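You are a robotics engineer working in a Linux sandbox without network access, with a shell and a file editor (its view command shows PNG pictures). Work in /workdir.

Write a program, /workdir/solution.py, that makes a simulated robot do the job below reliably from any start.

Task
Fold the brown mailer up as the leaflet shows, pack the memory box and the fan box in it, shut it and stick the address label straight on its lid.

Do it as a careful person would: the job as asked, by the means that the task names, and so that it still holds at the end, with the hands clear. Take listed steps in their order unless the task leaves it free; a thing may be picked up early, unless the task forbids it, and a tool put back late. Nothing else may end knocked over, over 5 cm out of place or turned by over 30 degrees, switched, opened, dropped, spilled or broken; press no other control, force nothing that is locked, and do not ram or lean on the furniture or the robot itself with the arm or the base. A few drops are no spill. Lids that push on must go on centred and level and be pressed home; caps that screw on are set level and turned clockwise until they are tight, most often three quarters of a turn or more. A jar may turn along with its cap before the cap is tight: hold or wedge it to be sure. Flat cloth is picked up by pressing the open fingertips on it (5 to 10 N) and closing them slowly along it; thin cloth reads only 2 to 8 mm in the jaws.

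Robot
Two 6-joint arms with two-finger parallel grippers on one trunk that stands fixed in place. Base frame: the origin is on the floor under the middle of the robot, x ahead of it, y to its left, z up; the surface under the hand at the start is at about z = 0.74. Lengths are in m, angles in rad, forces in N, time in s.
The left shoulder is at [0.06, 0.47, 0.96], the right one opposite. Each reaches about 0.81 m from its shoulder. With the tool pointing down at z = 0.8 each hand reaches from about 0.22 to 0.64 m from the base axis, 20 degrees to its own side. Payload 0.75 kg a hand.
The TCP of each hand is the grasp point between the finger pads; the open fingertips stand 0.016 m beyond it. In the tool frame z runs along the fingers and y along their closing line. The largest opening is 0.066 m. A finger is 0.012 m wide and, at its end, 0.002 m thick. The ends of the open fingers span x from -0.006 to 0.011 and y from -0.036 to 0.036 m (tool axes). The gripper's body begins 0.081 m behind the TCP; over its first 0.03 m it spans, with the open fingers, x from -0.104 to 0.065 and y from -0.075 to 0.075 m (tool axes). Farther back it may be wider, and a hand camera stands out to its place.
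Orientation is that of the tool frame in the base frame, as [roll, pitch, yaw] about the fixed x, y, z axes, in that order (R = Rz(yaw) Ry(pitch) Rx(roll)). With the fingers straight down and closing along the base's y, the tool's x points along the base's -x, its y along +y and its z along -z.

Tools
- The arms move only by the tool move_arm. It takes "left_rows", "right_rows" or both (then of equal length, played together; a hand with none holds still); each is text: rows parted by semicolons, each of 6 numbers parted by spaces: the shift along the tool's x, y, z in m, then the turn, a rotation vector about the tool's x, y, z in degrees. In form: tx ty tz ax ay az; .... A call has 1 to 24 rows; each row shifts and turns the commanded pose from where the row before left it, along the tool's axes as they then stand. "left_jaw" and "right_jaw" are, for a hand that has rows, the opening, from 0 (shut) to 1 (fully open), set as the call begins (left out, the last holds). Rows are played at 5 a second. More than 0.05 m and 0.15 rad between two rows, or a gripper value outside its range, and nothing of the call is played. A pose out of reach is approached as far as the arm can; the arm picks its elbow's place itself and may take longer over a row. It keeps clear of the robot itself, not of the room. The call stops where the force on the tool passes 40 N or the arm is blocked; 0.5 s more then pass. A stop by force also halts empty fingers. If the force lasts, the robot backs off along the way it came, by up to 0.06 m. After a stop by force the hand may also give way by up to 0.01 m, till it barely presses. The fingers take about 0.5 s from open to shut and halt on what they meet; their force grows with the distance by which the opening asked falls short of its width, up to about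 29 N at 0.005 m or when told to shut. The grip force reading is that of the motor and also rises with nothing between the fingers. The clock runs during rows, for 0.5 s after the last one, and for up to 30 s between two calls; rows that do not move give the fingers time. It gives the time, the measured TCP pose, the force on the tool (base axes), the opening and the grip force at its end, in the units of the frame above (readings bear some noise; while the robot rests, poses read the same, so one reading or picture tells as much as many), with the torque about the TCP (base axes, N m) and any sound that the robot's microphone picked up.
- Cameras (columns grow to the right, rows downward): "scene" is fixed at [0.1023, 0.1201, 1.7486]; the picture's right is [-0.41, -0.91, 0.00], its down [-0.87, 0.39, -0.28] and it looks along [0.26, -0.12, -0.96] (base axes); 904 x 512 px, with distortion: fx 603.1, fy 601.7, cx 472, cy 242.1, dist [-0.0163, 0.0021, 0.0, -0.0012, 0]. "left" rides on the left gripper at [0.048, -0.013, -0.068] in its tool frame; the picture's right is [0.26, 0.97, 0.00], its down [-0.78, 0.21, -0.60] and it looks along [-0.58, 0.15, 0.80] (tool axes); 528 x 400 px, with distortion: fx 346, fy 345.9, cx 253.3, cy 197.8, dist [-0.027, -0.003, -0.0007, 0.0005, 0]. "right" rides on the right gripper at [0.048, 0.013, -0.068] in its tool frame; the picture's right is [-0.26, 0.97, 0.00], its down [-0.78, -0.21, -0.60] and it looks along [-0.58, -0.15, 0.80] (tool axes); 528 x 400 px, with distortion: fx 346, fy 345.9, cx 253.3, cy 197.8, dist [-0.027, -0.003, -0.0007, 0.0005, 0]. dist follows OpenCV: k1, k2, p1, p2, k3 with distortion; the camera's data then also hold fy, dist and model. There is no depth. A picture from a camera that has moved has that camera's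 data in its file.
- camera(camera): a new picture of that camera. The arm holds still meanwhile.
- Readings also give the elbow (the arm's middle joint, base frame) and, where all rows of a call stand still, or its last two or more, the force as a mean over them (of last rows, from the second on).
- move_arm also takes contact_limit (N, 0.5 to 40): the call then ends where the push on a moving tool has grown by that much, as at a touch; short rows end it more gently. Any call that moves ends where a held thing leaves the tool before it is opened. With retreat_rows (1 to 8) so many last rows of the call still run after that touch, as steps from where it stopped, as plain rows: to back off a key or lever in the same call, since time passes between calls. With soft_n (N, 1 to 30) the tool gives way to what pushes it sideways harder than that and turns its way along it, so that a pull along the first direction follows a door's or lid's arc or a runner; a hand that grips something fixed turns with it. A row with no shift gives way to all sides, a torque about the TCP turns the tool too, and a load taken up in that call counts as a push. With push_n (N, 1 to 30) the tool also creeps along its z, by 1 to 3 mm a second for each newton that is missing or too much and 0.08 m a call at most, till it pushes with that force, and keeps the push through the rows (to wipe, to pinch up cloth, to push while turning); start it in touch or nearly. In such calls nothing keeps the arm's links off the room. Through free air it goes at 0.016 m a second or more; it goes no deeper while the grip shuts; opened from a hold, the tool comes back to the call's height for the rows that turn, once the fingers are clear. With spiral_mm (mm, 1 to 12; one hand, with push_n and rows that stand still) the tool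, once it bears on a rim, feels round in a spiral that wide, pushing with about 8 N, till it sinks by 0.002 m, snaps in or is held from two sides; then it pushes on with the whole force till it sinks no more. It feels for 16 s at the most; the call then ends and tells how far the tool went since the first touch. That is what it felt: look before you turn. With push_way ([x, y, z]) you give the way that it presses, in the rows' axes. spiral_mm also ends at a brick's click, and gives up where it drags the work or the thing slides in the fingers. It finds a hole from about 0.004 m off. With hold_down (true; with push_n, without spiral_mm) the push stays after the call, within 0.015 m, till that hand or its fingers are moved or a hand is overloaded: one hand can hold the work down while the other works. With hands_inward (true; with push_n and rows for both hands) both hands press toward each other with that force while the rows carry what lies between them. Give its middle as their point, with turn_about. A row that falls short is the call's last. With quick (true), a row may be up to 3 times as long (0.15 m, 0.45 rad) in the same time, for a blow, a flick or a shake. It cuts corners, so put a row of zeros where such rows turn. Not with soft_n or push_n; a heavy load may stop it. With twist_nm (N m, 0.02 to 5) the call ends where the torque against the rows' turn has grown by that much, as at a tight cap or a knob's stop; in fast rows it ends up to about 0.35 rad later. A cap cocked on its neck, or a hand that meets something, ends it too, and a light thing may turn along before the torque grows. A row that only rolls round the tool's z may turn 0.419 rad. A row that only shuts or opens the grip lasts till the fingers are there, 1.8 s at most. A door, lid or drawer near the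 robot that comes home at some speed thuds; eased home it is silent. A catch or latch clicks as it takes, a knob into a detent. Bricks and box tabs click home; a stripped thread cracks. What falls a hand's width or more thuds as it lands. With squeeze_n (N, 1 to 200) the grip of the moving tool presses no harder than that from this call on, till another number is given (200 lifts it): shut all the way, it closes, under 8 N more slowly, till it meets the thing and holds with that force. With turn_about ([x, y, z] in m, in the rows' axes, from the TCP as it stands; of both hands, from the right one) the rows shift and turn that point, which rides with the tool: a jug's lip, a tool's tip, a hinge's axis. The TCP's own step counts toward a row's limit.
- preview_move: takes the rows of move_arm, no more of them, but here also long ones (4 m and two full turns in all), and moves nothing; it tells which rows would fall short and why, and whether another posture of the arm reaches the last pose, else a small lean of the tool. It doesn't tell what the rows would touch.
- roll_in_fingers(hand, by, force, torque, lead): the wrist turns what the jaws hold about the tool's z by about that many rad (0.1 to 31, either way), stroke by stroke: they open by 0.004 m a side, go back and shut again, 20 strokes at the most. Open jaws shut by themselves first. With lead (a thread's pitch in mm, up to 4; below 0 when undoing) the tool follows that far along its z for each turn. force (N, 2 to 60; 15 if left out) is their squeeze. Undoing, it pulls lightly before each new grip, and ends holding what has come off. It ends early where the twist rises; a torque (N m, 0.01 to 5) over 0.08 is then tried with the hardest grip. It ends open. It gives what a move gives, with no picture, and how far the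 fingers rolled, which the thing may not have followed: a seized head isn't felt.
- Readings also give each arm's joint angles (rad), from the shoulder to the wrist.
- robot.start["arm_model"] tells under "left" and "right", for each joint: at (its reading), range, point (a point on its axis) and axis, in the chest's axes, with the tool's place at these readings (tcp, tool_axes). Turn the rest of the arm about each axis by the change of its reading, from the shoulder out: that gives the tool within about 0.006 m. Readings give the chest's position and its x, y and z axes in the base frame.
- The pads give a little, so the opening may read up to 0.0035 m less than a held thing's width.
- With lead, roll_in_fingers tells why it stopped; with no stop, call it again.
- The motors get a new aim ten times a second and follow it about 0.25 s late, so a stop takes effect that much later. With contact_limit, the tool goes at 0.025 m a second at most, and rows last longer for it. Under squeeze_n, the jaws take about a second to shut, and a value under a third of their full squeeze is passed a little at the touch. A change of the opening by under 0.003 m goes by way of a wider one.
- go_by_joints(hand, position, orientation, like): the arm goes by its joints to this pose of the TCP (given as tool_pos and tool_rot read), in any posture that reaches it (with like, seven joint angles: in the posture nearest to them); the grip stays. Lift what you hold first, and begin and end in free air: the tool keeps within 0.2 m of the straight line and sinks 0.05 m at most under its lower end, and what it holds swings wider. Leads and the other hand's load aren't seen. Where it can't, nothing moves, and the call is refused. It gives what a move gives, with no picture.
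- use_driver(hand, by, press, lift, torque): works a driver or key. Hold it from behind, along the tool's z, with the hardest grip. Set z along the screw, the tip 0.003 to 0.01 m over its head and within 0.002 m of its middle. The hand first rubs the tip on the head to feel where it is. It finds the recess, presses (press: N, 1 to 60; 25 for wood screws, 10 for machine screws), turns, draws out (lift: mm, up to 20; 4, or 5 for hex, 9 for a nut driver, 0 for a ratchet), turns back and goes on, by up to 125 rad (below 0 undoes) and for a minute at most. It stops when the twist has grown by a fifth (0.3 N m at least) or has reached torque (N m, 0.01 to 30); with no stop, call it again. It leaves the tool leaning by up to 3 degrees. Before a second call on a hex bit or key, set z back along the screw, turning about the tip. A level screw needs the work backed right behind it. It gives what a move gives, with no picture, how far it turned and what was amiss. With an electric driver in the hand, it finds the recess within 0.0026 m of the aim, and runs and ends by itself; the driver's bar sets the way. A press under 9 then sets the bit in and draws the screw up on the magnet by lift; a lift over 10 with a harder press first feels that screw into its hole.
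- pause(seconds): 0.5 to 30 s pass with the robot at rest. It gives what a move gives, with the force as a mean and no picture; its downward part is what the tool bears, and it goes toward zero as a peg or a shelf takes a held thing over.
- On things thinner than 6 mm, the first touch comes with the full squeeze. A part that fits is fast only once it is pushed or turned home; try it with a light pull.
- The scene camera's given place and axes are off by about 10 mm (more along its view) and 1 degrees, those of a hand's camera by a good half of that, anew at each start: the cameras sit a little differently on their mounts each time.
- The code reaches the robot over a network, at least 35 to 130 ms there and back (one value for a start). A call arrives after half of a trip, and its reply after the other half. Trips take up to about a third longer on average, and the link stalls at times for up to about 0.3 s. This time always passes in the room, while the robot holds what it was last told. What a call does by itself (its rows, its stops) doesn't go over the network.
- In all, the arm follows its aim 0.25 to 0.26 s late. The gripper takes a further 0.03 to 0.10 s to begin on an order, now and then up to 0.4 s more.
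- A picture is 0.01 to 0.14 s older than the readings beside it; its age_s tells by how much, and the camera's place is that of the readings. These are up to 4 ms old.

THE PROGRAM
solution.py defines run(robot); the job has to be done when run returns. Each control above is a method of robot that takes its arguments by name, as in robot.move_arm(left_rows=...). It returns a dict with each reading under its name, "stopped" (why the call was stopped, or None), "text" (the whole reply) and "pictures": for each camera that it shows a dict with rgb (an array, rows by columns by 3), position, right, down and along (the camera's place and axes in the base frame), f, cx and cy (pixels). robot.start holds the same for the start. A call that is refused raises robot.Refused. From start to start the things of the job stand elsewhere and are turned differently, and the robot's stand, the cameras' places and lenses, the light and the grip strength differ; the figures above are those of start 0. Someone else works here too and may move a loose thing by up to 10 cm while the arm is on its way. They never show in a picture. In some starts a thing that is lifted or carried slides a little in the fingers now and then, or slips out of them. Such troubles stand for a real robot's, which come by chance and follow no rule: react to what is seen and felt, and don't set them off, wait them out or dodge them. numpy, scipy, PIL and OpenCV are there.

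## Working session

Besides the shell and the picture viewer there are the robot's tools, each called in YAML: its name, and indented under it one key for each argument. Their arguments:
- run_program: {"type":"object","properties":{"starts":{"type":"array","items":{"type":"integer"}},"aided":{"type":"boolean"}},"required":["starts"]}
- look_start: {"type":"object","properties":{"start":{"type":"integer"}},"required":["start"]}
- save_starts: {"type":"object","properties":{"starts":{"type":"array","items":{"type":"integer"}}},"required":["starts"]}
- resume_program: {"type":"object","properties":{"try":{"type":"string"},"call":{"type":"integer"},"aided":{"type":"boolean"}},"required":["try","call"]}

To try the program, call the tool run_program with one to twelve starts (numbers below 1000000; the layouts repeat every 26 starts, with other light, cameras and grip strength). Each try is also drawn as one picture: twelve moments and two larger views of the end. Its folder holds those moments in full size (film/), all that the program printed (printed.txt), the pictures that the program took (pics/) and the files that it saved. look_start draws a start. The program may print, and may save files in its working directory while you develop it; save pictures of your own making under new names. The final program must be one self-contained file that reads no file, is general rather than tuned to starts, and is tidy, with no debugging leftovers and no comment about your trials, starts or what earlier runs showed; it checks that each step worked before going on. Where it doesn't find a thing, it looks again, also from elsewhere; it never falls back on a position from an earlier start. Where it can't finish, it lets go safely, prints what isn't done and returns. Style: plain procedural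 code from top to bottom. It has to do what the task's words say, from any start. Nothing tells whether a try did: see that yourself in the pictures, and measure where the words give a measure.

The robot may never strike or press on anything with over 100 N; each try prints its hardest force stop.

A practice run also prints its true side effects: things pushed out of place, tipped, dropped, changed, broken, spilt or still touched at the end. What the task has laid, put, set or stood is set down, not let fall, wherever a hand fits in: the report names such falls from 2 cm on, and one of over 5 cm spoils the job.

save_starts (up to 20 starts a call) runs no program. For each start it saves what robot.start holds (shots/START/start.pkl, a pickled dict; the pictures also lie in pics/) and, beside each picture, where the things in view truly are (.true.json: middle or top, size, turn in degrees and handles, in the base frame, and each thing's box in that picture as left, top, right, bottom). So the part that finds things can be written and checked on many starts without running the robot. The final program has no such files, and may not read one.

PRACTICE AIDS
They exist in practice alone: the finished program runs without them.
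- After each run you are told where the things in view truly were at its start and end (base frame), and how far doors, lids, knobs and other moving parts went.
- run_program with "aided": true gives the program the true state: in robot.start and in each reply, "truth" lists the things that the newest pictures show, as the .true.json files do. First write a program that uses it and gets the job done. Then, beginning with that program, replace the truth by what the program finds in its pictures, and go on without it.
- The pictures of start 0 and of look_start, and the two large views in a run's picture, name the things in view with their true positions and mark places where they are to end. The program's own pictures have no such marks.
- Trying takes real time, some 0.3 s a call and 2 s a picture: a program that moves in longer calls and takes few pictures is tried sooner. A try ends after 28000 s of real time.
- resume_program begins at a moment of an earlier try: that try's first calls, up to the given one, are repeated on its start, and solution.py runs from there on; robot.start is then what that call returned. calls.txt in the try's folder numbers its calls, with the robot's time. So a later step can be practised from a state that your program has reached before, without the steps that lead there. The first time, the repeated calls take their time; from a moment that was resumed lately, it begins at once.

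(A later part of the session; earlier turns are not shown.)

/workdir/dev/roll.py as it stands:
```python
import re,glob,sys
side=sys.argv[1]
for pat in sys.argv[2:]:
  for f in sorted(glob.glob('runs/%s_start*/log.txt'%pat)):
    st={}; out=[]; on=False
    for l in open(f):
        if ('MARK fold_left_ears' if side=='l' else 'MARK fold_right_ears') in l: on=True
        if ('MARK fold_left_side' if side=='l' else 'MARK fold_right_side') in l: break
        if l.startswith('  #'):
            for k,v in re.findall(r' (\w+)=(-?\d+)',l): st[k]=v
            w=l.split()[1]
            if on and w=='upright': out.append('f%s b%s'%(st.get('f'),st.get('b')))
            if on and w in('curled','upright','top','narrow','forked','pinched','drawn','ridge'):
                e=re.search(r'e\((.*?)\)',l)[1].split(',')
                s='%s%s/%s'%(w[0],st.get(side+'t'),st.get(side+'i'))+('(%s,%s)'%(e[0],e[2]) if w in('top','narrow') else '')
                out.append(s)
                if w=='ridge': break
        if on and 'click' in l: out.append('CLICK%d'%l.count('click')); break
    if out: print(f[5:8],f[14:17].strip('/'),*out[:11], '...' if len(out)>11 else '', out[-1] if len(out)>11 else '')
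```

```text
truly, parts that move: brown mailer left outer wall turns from 90 (shut) to 0 (open) degrees: -0 at the start, -2.1 to 90.4 on the way, 89.6 at the end; brown mailer left wall top turns from 90 (shut) to 0 (open) degrees: 0 at the start, -0.9 to 97.6 on the way, 92.1 at the end; brown mailer left back ear turns from 90 (shut) to 0 (open) degrees: 0 at the start, -39.7 to 143.7 on the way, 89.5 at the end; brown mailer left front ear turns from 90 (shut) to 0 (open) degrees: -0 at the start, -18.8 to 141.6 on the way, 89.5 at the end; brown mailer left inner wall turns from 90 (shut) to 0 (open) degrees: 0 at the start, 0 to 110.2 on the way, 87.3 at the end; brown mailer back wall turns from 90 (shut) to 0 (open) degrees: -0 at the start, -0.1 to 151.1 on the way, 88.3 at the end; brown mailer front wall turns from 90 (shut) to 0 (open) degrees: 0 at the start, 0 to 144.9 on the way, 85.5 at the end; brown mailer left lid wing turns from 90 (shut) to 0 (open) degrees: 0 at the start, -1 to 161.1 on the way, 95.6 at the end

start 195: the program ran to its end; ended at 1647 s after 809 calls; force stops 0; side effects: none; picture: runs/076_start195/film.png
truly, at the start (base frame, m): brown mailer middle [0.327, 0.325, 0.741], turned -94.0 degrees; memory box middle [0.404, 0.026, 0.748], turned -175.0 degrees; brown mailer inside top [0.331, 0.324, 0.743], turned -94.0 degrees; fan box middle [0.343, -0.111, 0.751], turned 111.0 degrees; address label middle [0.437, -0.23, 0.815], turned -91.0 degrees; brown mailer right inner wall middle [0.314, 0.123, 0.741], turned to 0.0 degrees (shut 90.0, open 0.0); brown mailer back wall middle [0.417, 0.319, 0.741], turned to -0.0 degrees (shut 90.0, open 0.0); brown mailer right back ear middle [0.408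, 0.204, 0.741], turned to 0.0 degrees (shut 90.0, open 0.0); label feeder middle [0.463, -0.23, 0.777], turned -91.0 degrees; brown mailer right wall top middle [0.316, 0.16, 0.741], turned to 0.0 degrees (shut 90.0, open 0.0); brown mailer lid middle [0.506, 0.314, 0.741], turned to -0.0 degrees (shut 90.0, open 0.0); brown mailer right outer wall middle [0.319, 0.197, 0.741], turned to -0.0 degrees (shut 90.0, open 0.0); brown mailer right lid wing middle [0.499, 0.207, 0.741], turned to 0.0 degrees (shut 90.0, open 0.0); mailer leaflet middle [0.639, -0.085, 0.873], turned -90.0 degrees; brown mailer left back ear middle [0.423, 0.434, 0.741], turned to 0.0 degrees (shut 90.0, open 0.0); brown mailer front wall middle [0.237, 0.33, 0.741], turned to -0.0 degrees (shut 90.0, open 0.0)
truly, at the end (base frame, m): brown mailer middle [0.391, 0.166, 0.741], turned -75.0 degrees; address label middle [0.395, 0.145, 0.809], turned -74.0 degrees; brown mailer lid middle [0.394, 0.166, 0.807], turned to 93.3 degrees (shut 90.0, open 0.0); brown mailer right wall top middle [0.415, 0.079, 0.809], turned to 92.7 degrees (shut 90.0, open 0.0); brown mailer left wall top middle [0.367, 0.253, 0.809], turned to 92.6 degrees (shut 90.0, open 0.0); brown mailer back wall middle [0.446, 0.181, 0.776], turned to 89.1 degrees (shut 90.0, open 0.0); brown mailer right lid wing middle [0.416, 0.089, 0.782], turned to 93.6 degrees (shut 90.0, open 0.0); brown mailer tuck flap middle [0.34, 0.152, 0.774], turned to 86.0 degrees (shut 90.0, open 0.0); brown mailer left lid wing middle [0.374, 0.243, 0.782], turned to 96.7 degrees (shut 90.0, open 0.0); brown mailer front wall middle [0.334, 0.15, 0.775], turned to 85.2 degrees (shut 90.0, open 0.0); brown mailer right inner wall middle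 [0.414, 0.082, 0.776], turned to 86.7 degrees (shut 90.0, open 0.0); brown mailer right outer wall middle [0.416, 0.075, 0.776], turned to 89.6 degrees (shut 90.0, open 0.0); brown mailer right front ear middle [0.382, 0.07, 0.776], turned to 89.5 degrees (shut 90.0, open 0.0); brown mailer left inner wall middle [0.368, 0.249, 0.776], turned to 86.8 degrees (shut 90.0, open 0.0); brown mailer left outer wall middle [0.366, 0.256, 0.776], turned to 89.6 degrees (shut 90.0, open 0.0); brown mailer left front ear middle [0.334, 0.243, 0.776], turned to 89.5 degrees (shut 90.0, open 0.0)
truly, parts that move: brown mailer right inner wall turns from 90 (shut) to 0 (open) degrees: 0 at the start, 0 to 110.8 on the way, 86.7 at the end; brown mailer back wall turns from 90 (shut) to 0 (open) degrees: -0 at the start, -0.1 to 151 on the way, 89.1 at the end; brown mailer right back ear turns from 90 (shut) to 0 (open) degrees: 0 at the start, -22.7 to 142.1 on the way, 89.5 at the end; brown mailer right wall top turns from 90 (shut) to 0 (open) degrees: 0 at the start, -0.4 to 95.6 on the way, 92.7 at the end; brown mailer lid turns from 90 (shut) to 0 (open) degrees: -0 at the start, -22.6 to 93.5 on the way, 93.3 at the end; brown mailer right outer wall turns from 90 (shut) to 0 (open) degrees: -0 at the start, -0.7 to 90.4 on the way, 89.6 at the end; brown mailer right lid wing turns from 90 (shut) to 0 (open) degrees: 0 at the start, 0 to 161.2 on the way, 93.6 at the end; brown mailer left back ear turns from 90 (shut) to 0 (open) degrees: 0 at the start, -39.4 to 144.7 on the way, 89.5 at the end
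```

```bash
cd /workdir; dev/s 076 | sed 's/BAD#[0-9]* //g' | cut -c1-300; python3 dev/roll.py l 076; python3 dev/roll.py r 076
```

```text
076_start158 fm:78 ft:10 mr:23 ff:46 fb:65 fle:53 fls:66 fre:56 frs:48 frw:22 p:119 s:104 ptl:14 sl:112
076_start168 fm:76 ft:10 mr:2 ff:55 fb:61 fle:48 fls:63 fre:58 frs:50 frw:23 p:141 s:108 ptl:14 sl:108
076_start179 fm:75 ft:10 mr:2 ff:56 fb:67 fle:48 fls:65 fre:59 frs:50 frw:22 p:115 s:106 ptl:15 sl:112
076_start181 fm:76 ft:10 mr:2 ff:56 fb:75 fle:52 fls:68 fre:57 frs:56 frw:22 p:159 s:103 ptl:15 sl:111
076_start183 fm:84 ft:10 mr:2 ff:56 fb:68 fle:49 fls:64 fre:50 frs:50 frw:22 [fan box is not where it was] p:169 s:103 ptl:14 sl:111
076_start185 fm:80 ft:10 mr:2 ff:56 fb:64 fle:48 fls:64 fre:55 frs:49 frw:22 [fan box is not where it was] p:171 s:113 ptl:14 sl:111
076_start186 fm:81 ft:10 mr:44 ff:57 fb:63 fle:50 fls:63 fre:52 frs:50 frw:23 p:120 s:101 ptl:14 sl:109
076_start187 fm:80 ft:10 mr:2 ff:58 fb:63 fle:47 fls:63 fre:48 frs:50 frw:22 p:146 s:100 ptl:13 sl:116
076_start188 fm:80 ft:10 mr:2 ff:57 fb:70 fle:48 fls:63 fre:51 frs:47 frw:23 p:140 s:105 ptl:14 <run_path>.Failed: the lid does not stay down
076_start189 fm:76 ft:10 mr:23 ff:45 fb:67 fle:50 fls:64 fre:51 frs:51 frw:22 [fan box is not where it was] p:141 s:100 ptl:16 sl:113
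076_start190 fm:81 ft:20 [memory box is not where it was] mr:57 ff:53 fb:66 fle:49 fls:64 fre:50 frs:48 frw:22 p:111 s:101 ptl:15 sl:109
076_start195 fm:82 ft:10 mr:2 ff:72 fb:64 fle:50 fls:66 fre:51 frs:48 frw:24 p:112 s:104 ptl:14 sl:110
076 158 c56/9 f83 b87 u36/27 t77/49(1,1) n74/40(-7,5) f95/54 p70/111 CLICK2  
076 168 c52/16 f82 b90 u32/29 t65/53(0,4) n87/56(1,-5) f92/56 p72/108 CLICK2  
076 179 c61/7 f83 b84 u34/20 t76/40(1,3) n86/55(-1,-3) f90/59 p69/111 CLICK2  
076 181 c56/14 f83 b85 u33/27 t73/51(1,3) n77/64(-0,-3) f88/64 p68/112 d77/103 p77/103 CLICK2  
076 183 c56/12 f83 b90 u30/26 t74/46(1,3) n88/53(-1,-5) f96/53 p69/111 CLICK2  
076 185 c49/21 f82 b85 u31/30 t73/50(0,2) n85/58(-1,-6) f85/64 p69/111 CLICK2  
076 186 c63/7 f83 b90 u39/21 t77/42(3,2) n82/58(-2,-3) f92/58 p70/110 CLICK2  
076 187 c54/11 f83 b86 u33/27 t72/49(1,2) n92/51(-0,-5) f96/55 p68/112 CLICK2  
076 188 c53/10 f83 b85 u29/26 t70/48(0,3) n86/55(-1,-4) f92/55 p70/110 CLICK2  
076 189 c54/11 f86 b89 u33/28 t74/48(1,2) n88/54(-1,-4) f97/54 p70/110 CLICK2  
076 190 c53/17 f86 b90 u34/29 t78/47(1,1) n92/50(-0,-5) f98/50 p70/110 CLICK2  
076 195 c56/11 f83 b90 u34/26 t76/47(2,2) n65/28(-6,6) f89/60 p70/110 CLICK2  
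076 158 f87 b87 u16/12 t96/12(0,1) f96/52 p70/110 CLICK2  
076 168 f85 b90 u14/11 t93/11(-0,2) f98/52 p69/111 CLICK2  
076 179 f83 b84 u18/12 t90/12(1,2) f94/56 p69/111 CLICK2  
076 181 f83 b85 u14/11 t91/11(2,2) f91/59 p68/112 CLICK2  
076 183 f83 b90 u15/12 t88/12(-3,2) f99/50 p72/108 CLICK2  
076 185 f86 b85 u16/12 t95/12(0,0) f95/53 p71/109 CLICK2  
076 186 f83 b90 u17/12 t93/12(-2,-0) f98/52 p71/109 CLICK2  
076 187 f83 b86 u15/11 t94/11(3,0) f94/56 p67/113 CLICK2  
076 188 f83 b85 u16/12 t90/12(-1,2) f96/53 p69/111 CLICK2  
076 189 f83 b86 u16/12 t88/12(-1,2) f98/50 p69/111 CLICK2  
076 190 f86 b86 u15/12 t88/12(-1,2) f98/51 p70/110 CLICK2  
076 195 f83 b87 u15/11 t94/11(2,1) f94/55 p69/111 CLICK2  
```

```bash
cd /workdir; tail -25 runs/076_start188/log.txt; cat dev/part_8label.py
```

```text
  #682 on lid l(-18,-25,93)e(2,4,3)F(-3,-4,3)w50.1 M(3,2,-1)t0 t=98
  #684 down l(-19,-32,74)e(1,3,-1)F(3,1,4)w50.1 M(3,2,-1)t0 l=93 t=86
#695 look 0.84 0.9s moved (1.3,2.5,-1.4) err (-1.3,0.3,-0.0)t0 l=83/94 t=88 lw=90/96 rw=90/96 
MARK shut 696 clock 1415 cpu 58 pics 88
#709 look 0.81 1.0s moved (-0.7,-7.3,-7.4) err (-0.4,0.5,-0.2)t0 t=90/85 lw=90/96 
MARK push_to_labelling 710 clock 1443 cpu 60 pics 90
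  #714 shut l(1,-43,68)e(1,-1,2)F(-2,-1,13)w0.0 b=88
  #719 seen feeder 0.74 (416.6,-286.7,-128.5) err (0.3,-0.3,-0.3) z75 t0
peel 119.99999999999999 55 36 10
  #730 label gripped r(423,-102,92)e(4,5,6)F(6,-5,16)w0.3
  #740 seen label 0.65 off(-5.0,-6.2,1.0) err (0.3,-2.8,0.7) z121 t33
  #745 hover r(21,-27,135)e(-2,1,1)F(-5,2,-0)w0.0 label(16.6,8.0,-1.0)z113 t33
  #746 laid r(22,-42,77)e(-0,-0,-0)F(8,-6,6)w0.0 label(19.2,2.1,-1.0)z76 t3
  #752 let go l(23,19,72)e(3,-1,3)F(2,1,12)w0.0 r(21,-66,122)e(-2,-0,2)F(-8,5,-6)w14.1 label(18.9,1.1,-1.0)z70 t2
  #780 dabbed l(19,-47,79)e(-0,-1,-1)F(-1,0,-4)w0.0 label(18.9,1.1,-1.0)z69 t2
  #792 dabbed l(-5,-46,80)e(2,0,-0)F(-0,2,-5)w0.0 label(18.7,0.2,-1.0)z69 t2
  #804 dabbed l(46,-49,79)e(0,-3,-1)F(-0,0,-6)w0.0 M(3,-1,0)t0 label(18.9,1.1,-1.0)z69 t2
  #808 shut l(0,-39,69)e(0,3,3)F(2,-0,14)w0.0 M(3,-1,0)t0 label(18.9,1.1,-1.0)z69 t2
#815 look 0.75 1.5s moved (1.6,-1.5,0.2) err (-0.4,0.4,-0.0)t0 l=74/94 t=90/85 lw=90/96 rw=90/96 BAD
  #818 seen label 0.90 off(-1.0,2.0,-1.0) err (-0.8,1.3,-0.0) z69 t2
         ~~~~^^
  File "solution.py", line 2232, in stick_label
    raise Failed('the lid does not stay down')
<run_path>.Failed: the lid does not stay down



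# ---------------------------------------------------------------- the label

LABEL_PLACE = shift(19.6, 0, 70)


def push_to_labelling():
    """Pushes the shut mailer into the right hand's reach. It runs a little ahead of the fingers and turns less."""
    place = off_edge(*LABELLING)
    fingers, last = tool((-101, -14, 25), 180, 25, 0), place @ spot(-9, 5, 3)
    while mailer['pose'][1, 3] > place[1, 3] + 20:
        with attempt('floor'):
            stand_back()
            travel(L, mailer['pose'] @ shift(-15, 0, 0) @ fingers, 66)
            move(L, *[T @ fingers for T in through([mailer['pose'], mailer['pose'], last], 6, 2)], step=6)
            move(L, behind(aim(L), 40))
            mailer['pose'] = place


def at_label_end(fingers, pitch, lift, gap):
    """The lower finger under the label's free end, which it has bent up by the angle lift."""
    end = things['feeder'] @ shift(5, -33 - 24 * cos(lift), 75 + 24 * sin(lift))
    return end @ turn((-1, 0, 0), pitch) @ shift(0, 11, gap / 2) @ fingers


def peeling(fingers, pitch, last):
    """The poses with which the hand gets under the label's end, bends it up, and draws the label off."""
    under = at_label_end(fingers, pitch, -5, 36)
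    ahead = make(-15 * things['feeder'][:3, 1]) @ under
    return ([above(ahead, 27), ahead, under],
            [at_label_end(fingers, pitch, lift, 36) for lift in np.linspace(5, pitch - 5, 7)],
            [things['feeder'] @ shift(5, v, 75) @ turn((-1, 0, 0), angle) @ shift(0, -46 - v, 1.5) @ fingers
             for angle, v in np.linspace((pitch, -33), (last, 62), 16)])


def over_lid(fingers, height):
    """The hand at this height over the lid, with the label's far end lying at the lid's back edge."""
    return (mailer['pose'] @ shift(21, 57 - np.sqrt(100 ** 2 - height ** 2), 70 + height)
            @ turn((-1, 0, 0), max(18, 26 - height / 5)) @ fingers)


def peel_label():
    """Peels the label off by its free end; tells how the fingers stand to it."""
    def margin(way):
        courses = through(sum(peeling(*way), []), 8, 3), [over_lid(way[0], height) for height in (50, 5)]
        return min(*[ease(R, poses, 36, ['feeder', 'other arm', *PANELS]) for poses in courses], 10)

    stances = [shift(0, 0, -1.5) @ bite(0, 0, toward, hand_up) for toward in (120, 133, 106, 94) for hand_up in (1, -1)]
    fingers, pitch, last = max(((stance, *angles) for angles in product((55, 60, 65), (36, 52))
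                                for stance in stances), key=margin)
    (over, ahead, under), lifting, drawing = peeling(fingers, pitch, last)
    log('peel', heading(fingers[:, 2]), pitch, last, margin((fingers, pitch, last)))
    travel(R, over, 36, through([over, ahead, under, *lifting, *drawing], 8, 3))
    move(R, ahead, step=6)
    settle(R, under, 1.5)
    move(R, *lifting)
    for gap in (26, 16, 7):
        move(R, at_label_end(fingers, pitch, pitch - 5, gap), step=3, jaw=gap)
    grip(R, 0)
    tell('label gripped', [R])
    move(R, *drawing, above(drawing[-1], 25), step=4)
    arm[R]['load'] = apply(inv(fingers), skin((-43, 33), (0, 100), (-25, 0)))
    return fingers


def dab(u, v, height=69):
    return mailer['pose'] @ LABEL_PLACE @ tool((u, v, height - 70), 180, 25, 0)


def press_shut():
    """Bears on the front of the lid for a while; tells whether it has gone all the way down."""
    travel(L, dab(-20, -42, 110), 0)
    move(L, dab(-20, -42, 66), step=4)
    bear(L, 8)
    wait(6)
    tell('shut', [L])
    down = where(L)[2, 3] < 75
    move(L, dab(-20, -42, 100), step=5, press=0 * UP)
    return down


def see_label(*poses):
    """Finds the label near one of these poses."""
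    for _ in range(3):
        view = view_of(L, apply(poses[0], solid(oblong(-60, 60, -80, 80), 0)), (220, 270), 12)
        score, seen = max((search([view], 'label', pose, 25, 24) for pose in poses), key=lambda found: found[0])
        seen_thing('label', score, seen, [view], poses[0])
        if score > LOOKS['label'][1]:
            return level(seen)
    raise Failed('the label is not seen')


def lay_label(fingers):
    """Lowers the label onto the lid, far end first; the left hand holds it there while the right one lets go."""
    hover, place = above(over_lid(fingers, 50), 22), mailer['pose'] @ LABEL_PLACE
    travel(R, above(hover, 25))
    arm[R]['load'] = np.zeros((0, 3))
    settle(R, hover)
    seen = see_label(*[place @ shift(0, -30, 72) @ turn((-1, 0, 0), droop) @ shift(0, 42, 0) for droop in (32, 26, 38, 20)])
    righting = level(place @ shift(0, 7, 0)) @ inv(seen) @ make((where(R) - hover)[:3, 3] * (1, 1, 0))
    travel(L, behind(dab(0, 20), 90), 0)
    settle(R, righting @ above(hover, -10))
    righting = aim(R) @ inv(above(hover, -10))
    tell('hover', [R])
    move(R, *[righting @ over_lid(fingers, height) for height in (50, 40, 30, 20, 10, 5)], step=3)
    tell('laid', [R])
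    move(L, dab(0, 20, 80))
    move(L, dab(0, 20), step=4)
    bear(L, 6)
    grip(R, 14)
    move(R, make(-24 * mailer['pose'][:3, 1] + 3 * UP) @ aim(R), step=3)
    move(R, above(aim(R), 40))
    tell('let go', [L, R])
    move(L, dab(0, 20, 82), step=5, press=0 * UP)


def press_label():
    """Dabs the label down all over; rubbing would drag the mailer along."""
    for u, count in ((0, 8), (-26, 4), (26, 4)):
        for v in np.linspace(48, -46, count):
            move(L, dab(u, v, 80))
            move(L, *[dab(u, v)] * 3, step=5, press=-6 * UP)
            move(L, dab(u, v, 80), step=7, press=0 * UP)
        tell('dabbed', [L])


def stick_label():
    press_shut()
    stuck = False
    while not stuck:
        with attempt():
            if locate(R, 'feeder'):
                lay_label(peel_label())
                stuck = True
    park(R)
    press_label()
    down = press_shut()
    look('lid')
    seen = see_label(mailer['pose'] @ LABEL_PLACE)
    if askew(seen, mailer['pose']) > 6:
        raise Failed('the label lies askew')
    if not (down and is_shut()):
        raise Failed('the lid does not stay down')
```

```bash
cd /workdir; cat dev/final; wc dev/*.py solution.py
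```

```text
#!/usr/bin/env python3
# final [out]: builds the program without the debugging calls
import ast, glob, re, sys
src = ''.join(open(f).read() for f in ['/workdir/dev/core.py'] + sorted(glob.glob('/workdir/dev/part_*.py')))
src = ''.join(l for l in src.splitlines(True) if not re.match(r'\s*(tell|log|keep|seen_thing)\(', l))
tree = ast.parse(src)
names = {n.id for n in ast.walk(tree) if isinstance(n, ast.Name) and isinstance(n.ctx, ast.Load)}
bound = {n.id for n in ast.walk(tree) if isinstance(n, ast.Name) and isinstance(n.ctx, ast.Store)} | {n.arg for n in ast.walk(tree) if isinstance(n, ast.arg)}
top = {n.name for n in ast.walk(tree) if isinstance(n, (ast.FunctionDef, ast.ClassDef))} | {(n.asname or n.name) for n in ast.walk(tree) if isinstance(n, ast.alias)}
import builtins
print('undefined', names - bound - top - set(dir(builtins)), 'unused', (top | bound) - names - {'run', '_'}, 'lines', src.count('\n'), 'long', sum(len(l) > 125 for l in src.splitlines()))
open(sys.argv[1] if sys.argv[1:] else '/workdir/solution.py', 'w').write(src)
    19     93    721 dev/_e.py
    29    105   2301 dev/calfit.py
    38    142   2911 dev/calfit2.py
    50    177   3418 dev/calfit3.py
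    16     59   1005 dev/caltest.py
     1    116    783 dev/calvals.py
   391   1852  13847 dev/core.py
    24     82   1157 dev/data.py
   113   1126   8179 dev/dbg.py
     4     20    272 dev/ed.py
    57    175   4545 dev/flatfit.py
    21     76   1169 dev/geo.py
    18    259   1307 dev/kin.py
    25     77   1655 dev/layouts.py
     8     52    723 dev/mk.py
    85    933   6984 dev/mock.py
    12     68    618 dev/mont.py
    52    178   3064 dev/opt.py
    69    431   3173 dev/part_1model.py
   175   1082   8245 dev/part_2travel.py
   336   2056  15904 dev/part_3see.py
   160    864   7071 dev/part_4find.py
   107    690   4912 dev/part_5boxes.py
   637   3202  24922 dev/part_6erect.py
   213   1010   7963 dev/part_7shut.py
   144    814   6013 dev/part_8label.py
    35    125   1236 dev/part_9run.py
    19     93   1101 dev/roll.py
    15     59    791 dev/tc.py
    11     38    800 dev/top.py
    23    127   1396 dev/tt.py
    14     57    809 dev/tv.py
  2382  13258 101487 solution.py
  5303  29496 240482 total
```

```bash
cd /workdir; cat dev/part_7shut.py dev/part_9run.py
```

```text
# ---------------------------------------------------------------- packing

LEAN = 9


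def in_tray(name):
    """The boxes lie one on the other in the middle, where the wings and the tuck flap pass them."""
    return mailer['pose'] @ shift(-1, -4, 3 + (name != now['lower box']) * SHAPES[now['lower box']][:, 2].max())


def overhang(name):
    """How far a box reaches out of the room that is meant for it."""
    return (np.abs(apply(inv(in_tray(name)) @ things[name], SHAPES[name])[:, :2] - (0, 5)) - (73, 39)).max()


def fetch(name):
    """Brings a box to where the left hand can take it for packing, or at least nearer to that."""
    def nearer(place):
        return apart(place, MIDDLE) < apart(things[name], MIDDLE) - 50

    for suits, hand in product((lambda place: packing_hold(name, place) is not None, nearer), (R, L)):
        if shift_box(hand, name, suits):
            return
    raise Failed('no hand reaches the ' + name)


def lower_in(name, hold):
    """The hand comes down ahead of the folded wing and leans away from the upright lid."""
    end = turn(UP, 0 if hold[0, 0] > 0 else 180)
    place = above(in_tray(name), 4) @ turn((1, 0, 0), LEAN, (0, -24, 0))
    bring_box(L, name, SLANTS[0], hold, place @ shift(0, -12, 92 - place[2, 3]) @ end, exactly=True)
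    move(L, place @ shift(0, 0, 70 - place[2, 3]) @ end @ hold, step=8)
    set_down(L, name, hold, place @ end)
    move(L, behind(aim(L), 35))
    note(name, in_tray(name) @ end)


def straighten(name):
    hold = turn((1, 0, 0), LEAN) @ tool((0, 0, 9), 0)
    T = min(things[name], things[name] @ turn(UP, 180), key=lambda pose: askew(pose, mailer['pose'])) @ hold
    travel(L, behind(T, 80), np.ptp(SHAPES[name][:, 1]) + 11)
    move(L, T, step=10)
    grip(L, 0)
    settle(L, above(in_tray(name) @ inv(T @ inv(hold)) @ where(L), 4))
    grip(L, width(L) + 8)
    move(L, behind(aim(L), 80), step=15)
    note(name, in_tray(name) @ hold @ inv(T) @ things[name])


def pack():
    bring_tray(PACKING)
    order = sorted(BOXES, key=lambda name: packing_hold(name, things[name]) is None)
    now['lower box'] = order[0]
    for name in order:
        while overhang(name) > 0:
            if overhang(name) >= 30:
                bring_tray(PACKING)
            with attempt():
                if overhang(name) < 30:
                    straighten(name)
                elif packing_hold(name, things[name]) is None:
                    fetch(name)
                    continue
                elif locate(L, name) and (hold := packing_hold(name, things[name])) is not None:
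                    lower_in(name, hold)
            look()
            locate(L, name)
        del obstacles[name]


# ---------------------------------------------------------------- shutting the lid

def bend(name, holds, angle, seconds):
    """Takes a flap of the upright lid between the pads, in the best of these ways, and turns it about its crease."""
    def poses(hold, first, last):
        return [mailer['pose'] @ T for T in folding(name, hold, {**creases, name: first}, {name: last})]

    hold = max(holds, key=lambda hold: ease(L, poses(hold, 0, angle)[::3], 3, [name]))
    log(name, 'ease %.0f' % ease(L, poses(hold, 0, angle)[::3], 3, [name]), '%.0f' % heading(hold[:, 2]))
    path, rest = poses(hold, creases[name], angle), 0.64 * (angle - 10)
    travel(L, behind(path[0], 55), 40, path)
    move(L, path[0], step=12)
    grip(L, 0)
    move(L, *path)
    tell(name + ' bent', [L])
    wait(seconds)
    move(L, *poses(hold, angle, rest))
    grip(L, 16)
    move(L, behind(aim(L), 55))
    creases[name] = rest


def crease_wing(side):
    """One open finger pushes the wing round; then the jaws pinch it against the lid."""
    def at(u, v):
        toward = 90 + s * np.interp(u, (70, 125), (90, 120))
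        tilt = np.interp(u, (45, 125), (62, 40 if side == L else 70))
        return lid @ tool((s * u, v, 128), toward, tilt, toward) @ shift(0, s * 33, 0)

    s, name = SIDE[side], side + ' wing'
    lid = placed('lid') @ inv(panel({**FLAT, 'back': 90}, 'lid'))
    path = [at(82 + 46 * cos(a) + 4 * sin(a), 56.5 - 46 * sin(a) + 6 * cos(a))
            for a in np.linspace(min(creases[name], 90) - 20, 90, 11)] + [at(u, 14.5) for u in (70, 55, 37)]
    travel(L, behind(path[0], 40), 66, path)
    move(L, *path, step=12)
    grip(L, 20)
    tell(name, [L])
    wait(8)
    move(L, at(50, 14.5), step=5)
    grip(L, 66)
    move(L, behind(aim(L), 85), step=10)
    creases[name] = 95


def fold_wing(side, held):
    """The fresh crease is broken in the grip, as a push hard enough for that would turn the tray."""
    s, name = SIDE[side], side + ' wing'
    with attempt(name):
        hold_down(held)
        if creases[name] < 20:
            bend(name, [bite(s * 120, 194, -90 - s * slant, up) for slant in (20, 40, 60) for up in (1, -1)], 65, 1)
        crease_wing(side)


def fold_right_wing():
    while creases['right wing'] < 88:
        turn_right_side_out()
        fold_wing(R, ON_LEFT_WALL)


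def hold_beside_lid():
    """The right fingers have to bear on the wall and yet stay out of the wing's way."""
    for _ in range(3):
        let_up()
        hold_down(BY_RIGHT_WALL)
        look()
        if abs(apply(inv(mailer['pose']), where(R)[:3, 3])[0] - BY_RIGHT_WALL[0]) < 3.5:
            return
    raise Failed('the right hand does not come to lie on the wall')


FORK = 50
SHUT = dict.fromkeys(('back', 'lid', 'tuck', 'left wing', 'right wing'), 90.)


def on_tuck(lid, tuck, reach):
    tip = apply(panel({**creases, 'back': 88, 'lid': lid + 2, 'tuck': tuck}, 'tuck'), (-20, 234 + reach, 0))
    lean = max(-10, lid - np.degrees(np.arccos((reach * sin(tuck) + 2) / FORK)))
    return mailer['pose'] @ tool(tip, 180, lean, 90) @ shift(0, FORK / 2, 0)


def on_lid(lid, lean):
    tip = apply(panel({**creases, 'back': 90, 'lid': lid}, 'lid'), (-20, 191, 0))
    return mailer['pose'] @ tool(tip, 180, lean, 90) @ shift(0, -FORK / 2, 0)


def lid_angle():
    return creases['lid'] + creases['back'] - 90


def lower_lid():
    """The open fingers straddle the fold: one keeps the tuck flap bent in while the other presses the lid down."""
    stages = np.maximum([(-20, creases['tuck'] - 8, 33), (10, 75, 33), (16, 92, 36), (28, 104, 42), (45, 112, 42),
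                         (55, 113, 42), (65, 109, 42)], (lid_angle(), 0, 0))
    travel(L, above(on_tuck(*stages[0]), 30), FORK, [on_tuck(*stage) for stage in stages])
    for first, last in zip(stages, stages[1:]):
        move(L, *[on_tuck(*stage) for stage in np.linspace(first, last, 6)], step=12)
        if apart(where(L), on_tuck(*last)) > 17:
            raise Failed('the lid sticks')
        if last[0] > 40:
            settle(L, on_tuck(*last), 3)
        tell(fmt(last), [L])
    move(L, on_lid(68, 14), step=3, angle=3)
    tell('on lid', [L])


def press_lid():
    move(L, on_lid(80, 0), on_lid(91, -10), step=3, angle=3)
    bear(L, 8)
    tell('down', [L])
    wait(8)
    let_up()
    move(L, above(aim(L), 40), step=5, press=0 * UP)
    creases.update(SHUT)


def is_shut():
    return lid_angle() > 74


def shut():
    while not is_shut():
        if lid_angle() < 25:
            fold_right_wing()
            if creases['left wing'] < 20 or apart(mailer['pose'], off_edge(*SHUTTING)) > 45:
                bring_tray(off_edge(*SHUTTING))
        if creases['left wing'] < 88:
            fold_wing(L, ON_RIGHT_WALL)
        elif creases['tuck'] < 45 and lid_angle() < 25:
            with attempt('tuck'):
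                hold_down(ON_RIGHT_WALL)
                bend('tuck', [bite(-56, 277, toward, up) for toward in (-20, -32, -45) for up in (1, -1)], 100, 7)
        else:
            with attempt('lid', 'tuck'):
                if lid_angle() < 62:
                    hold_beside_lid()
                    lower_lid()
                else:
                    travel(L, above(on_lid(62, 14), 15), FORK)
                press_lid()
    creases.update(SHUT)


# ---------------------------------------------------------------- the job

STEPS = [(find_mailer, 'find the mailer'),
         (find_things, 'find the boxes and the label'),
         (make_room, 'make room for folding'),
         (fold_front, 'fold the front wall'),
         (fold_back, 'fold the back wall'),
         (fold_left_ears, 'fold the left ears'),
         (fold_left_side, 'fold the left side'),
         (fold_right_ears, 'fold the right ears'),
         (fold_right_side, 'fold the right side'),
         (fold_right_wing, 'fold the right wing'),
         (pack, 'pack the boxes'),
         (shut, 'shut the lid'),
         (push_to_labelling, 'bring the mailer to the label'),
         (stick_label, 'stick the label on')]


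def run(robot):
    begin(robot)
    for done, (step, _) in enumerate(STEPS):
        now['tries'] = 12
        try:
            step()
        except (Failed, robot.Refused) as trouble:
            print('Stopped: %s. Not done: %s.' % (trouble, '; '.join(text for _, text in STEPS[done:])))
            for hand in arm:
                take_over(hand)
                back_off(hand)
            break
    for hand in arm:
        with suppress(Failed, robot.Refused):
            park(hand)
```

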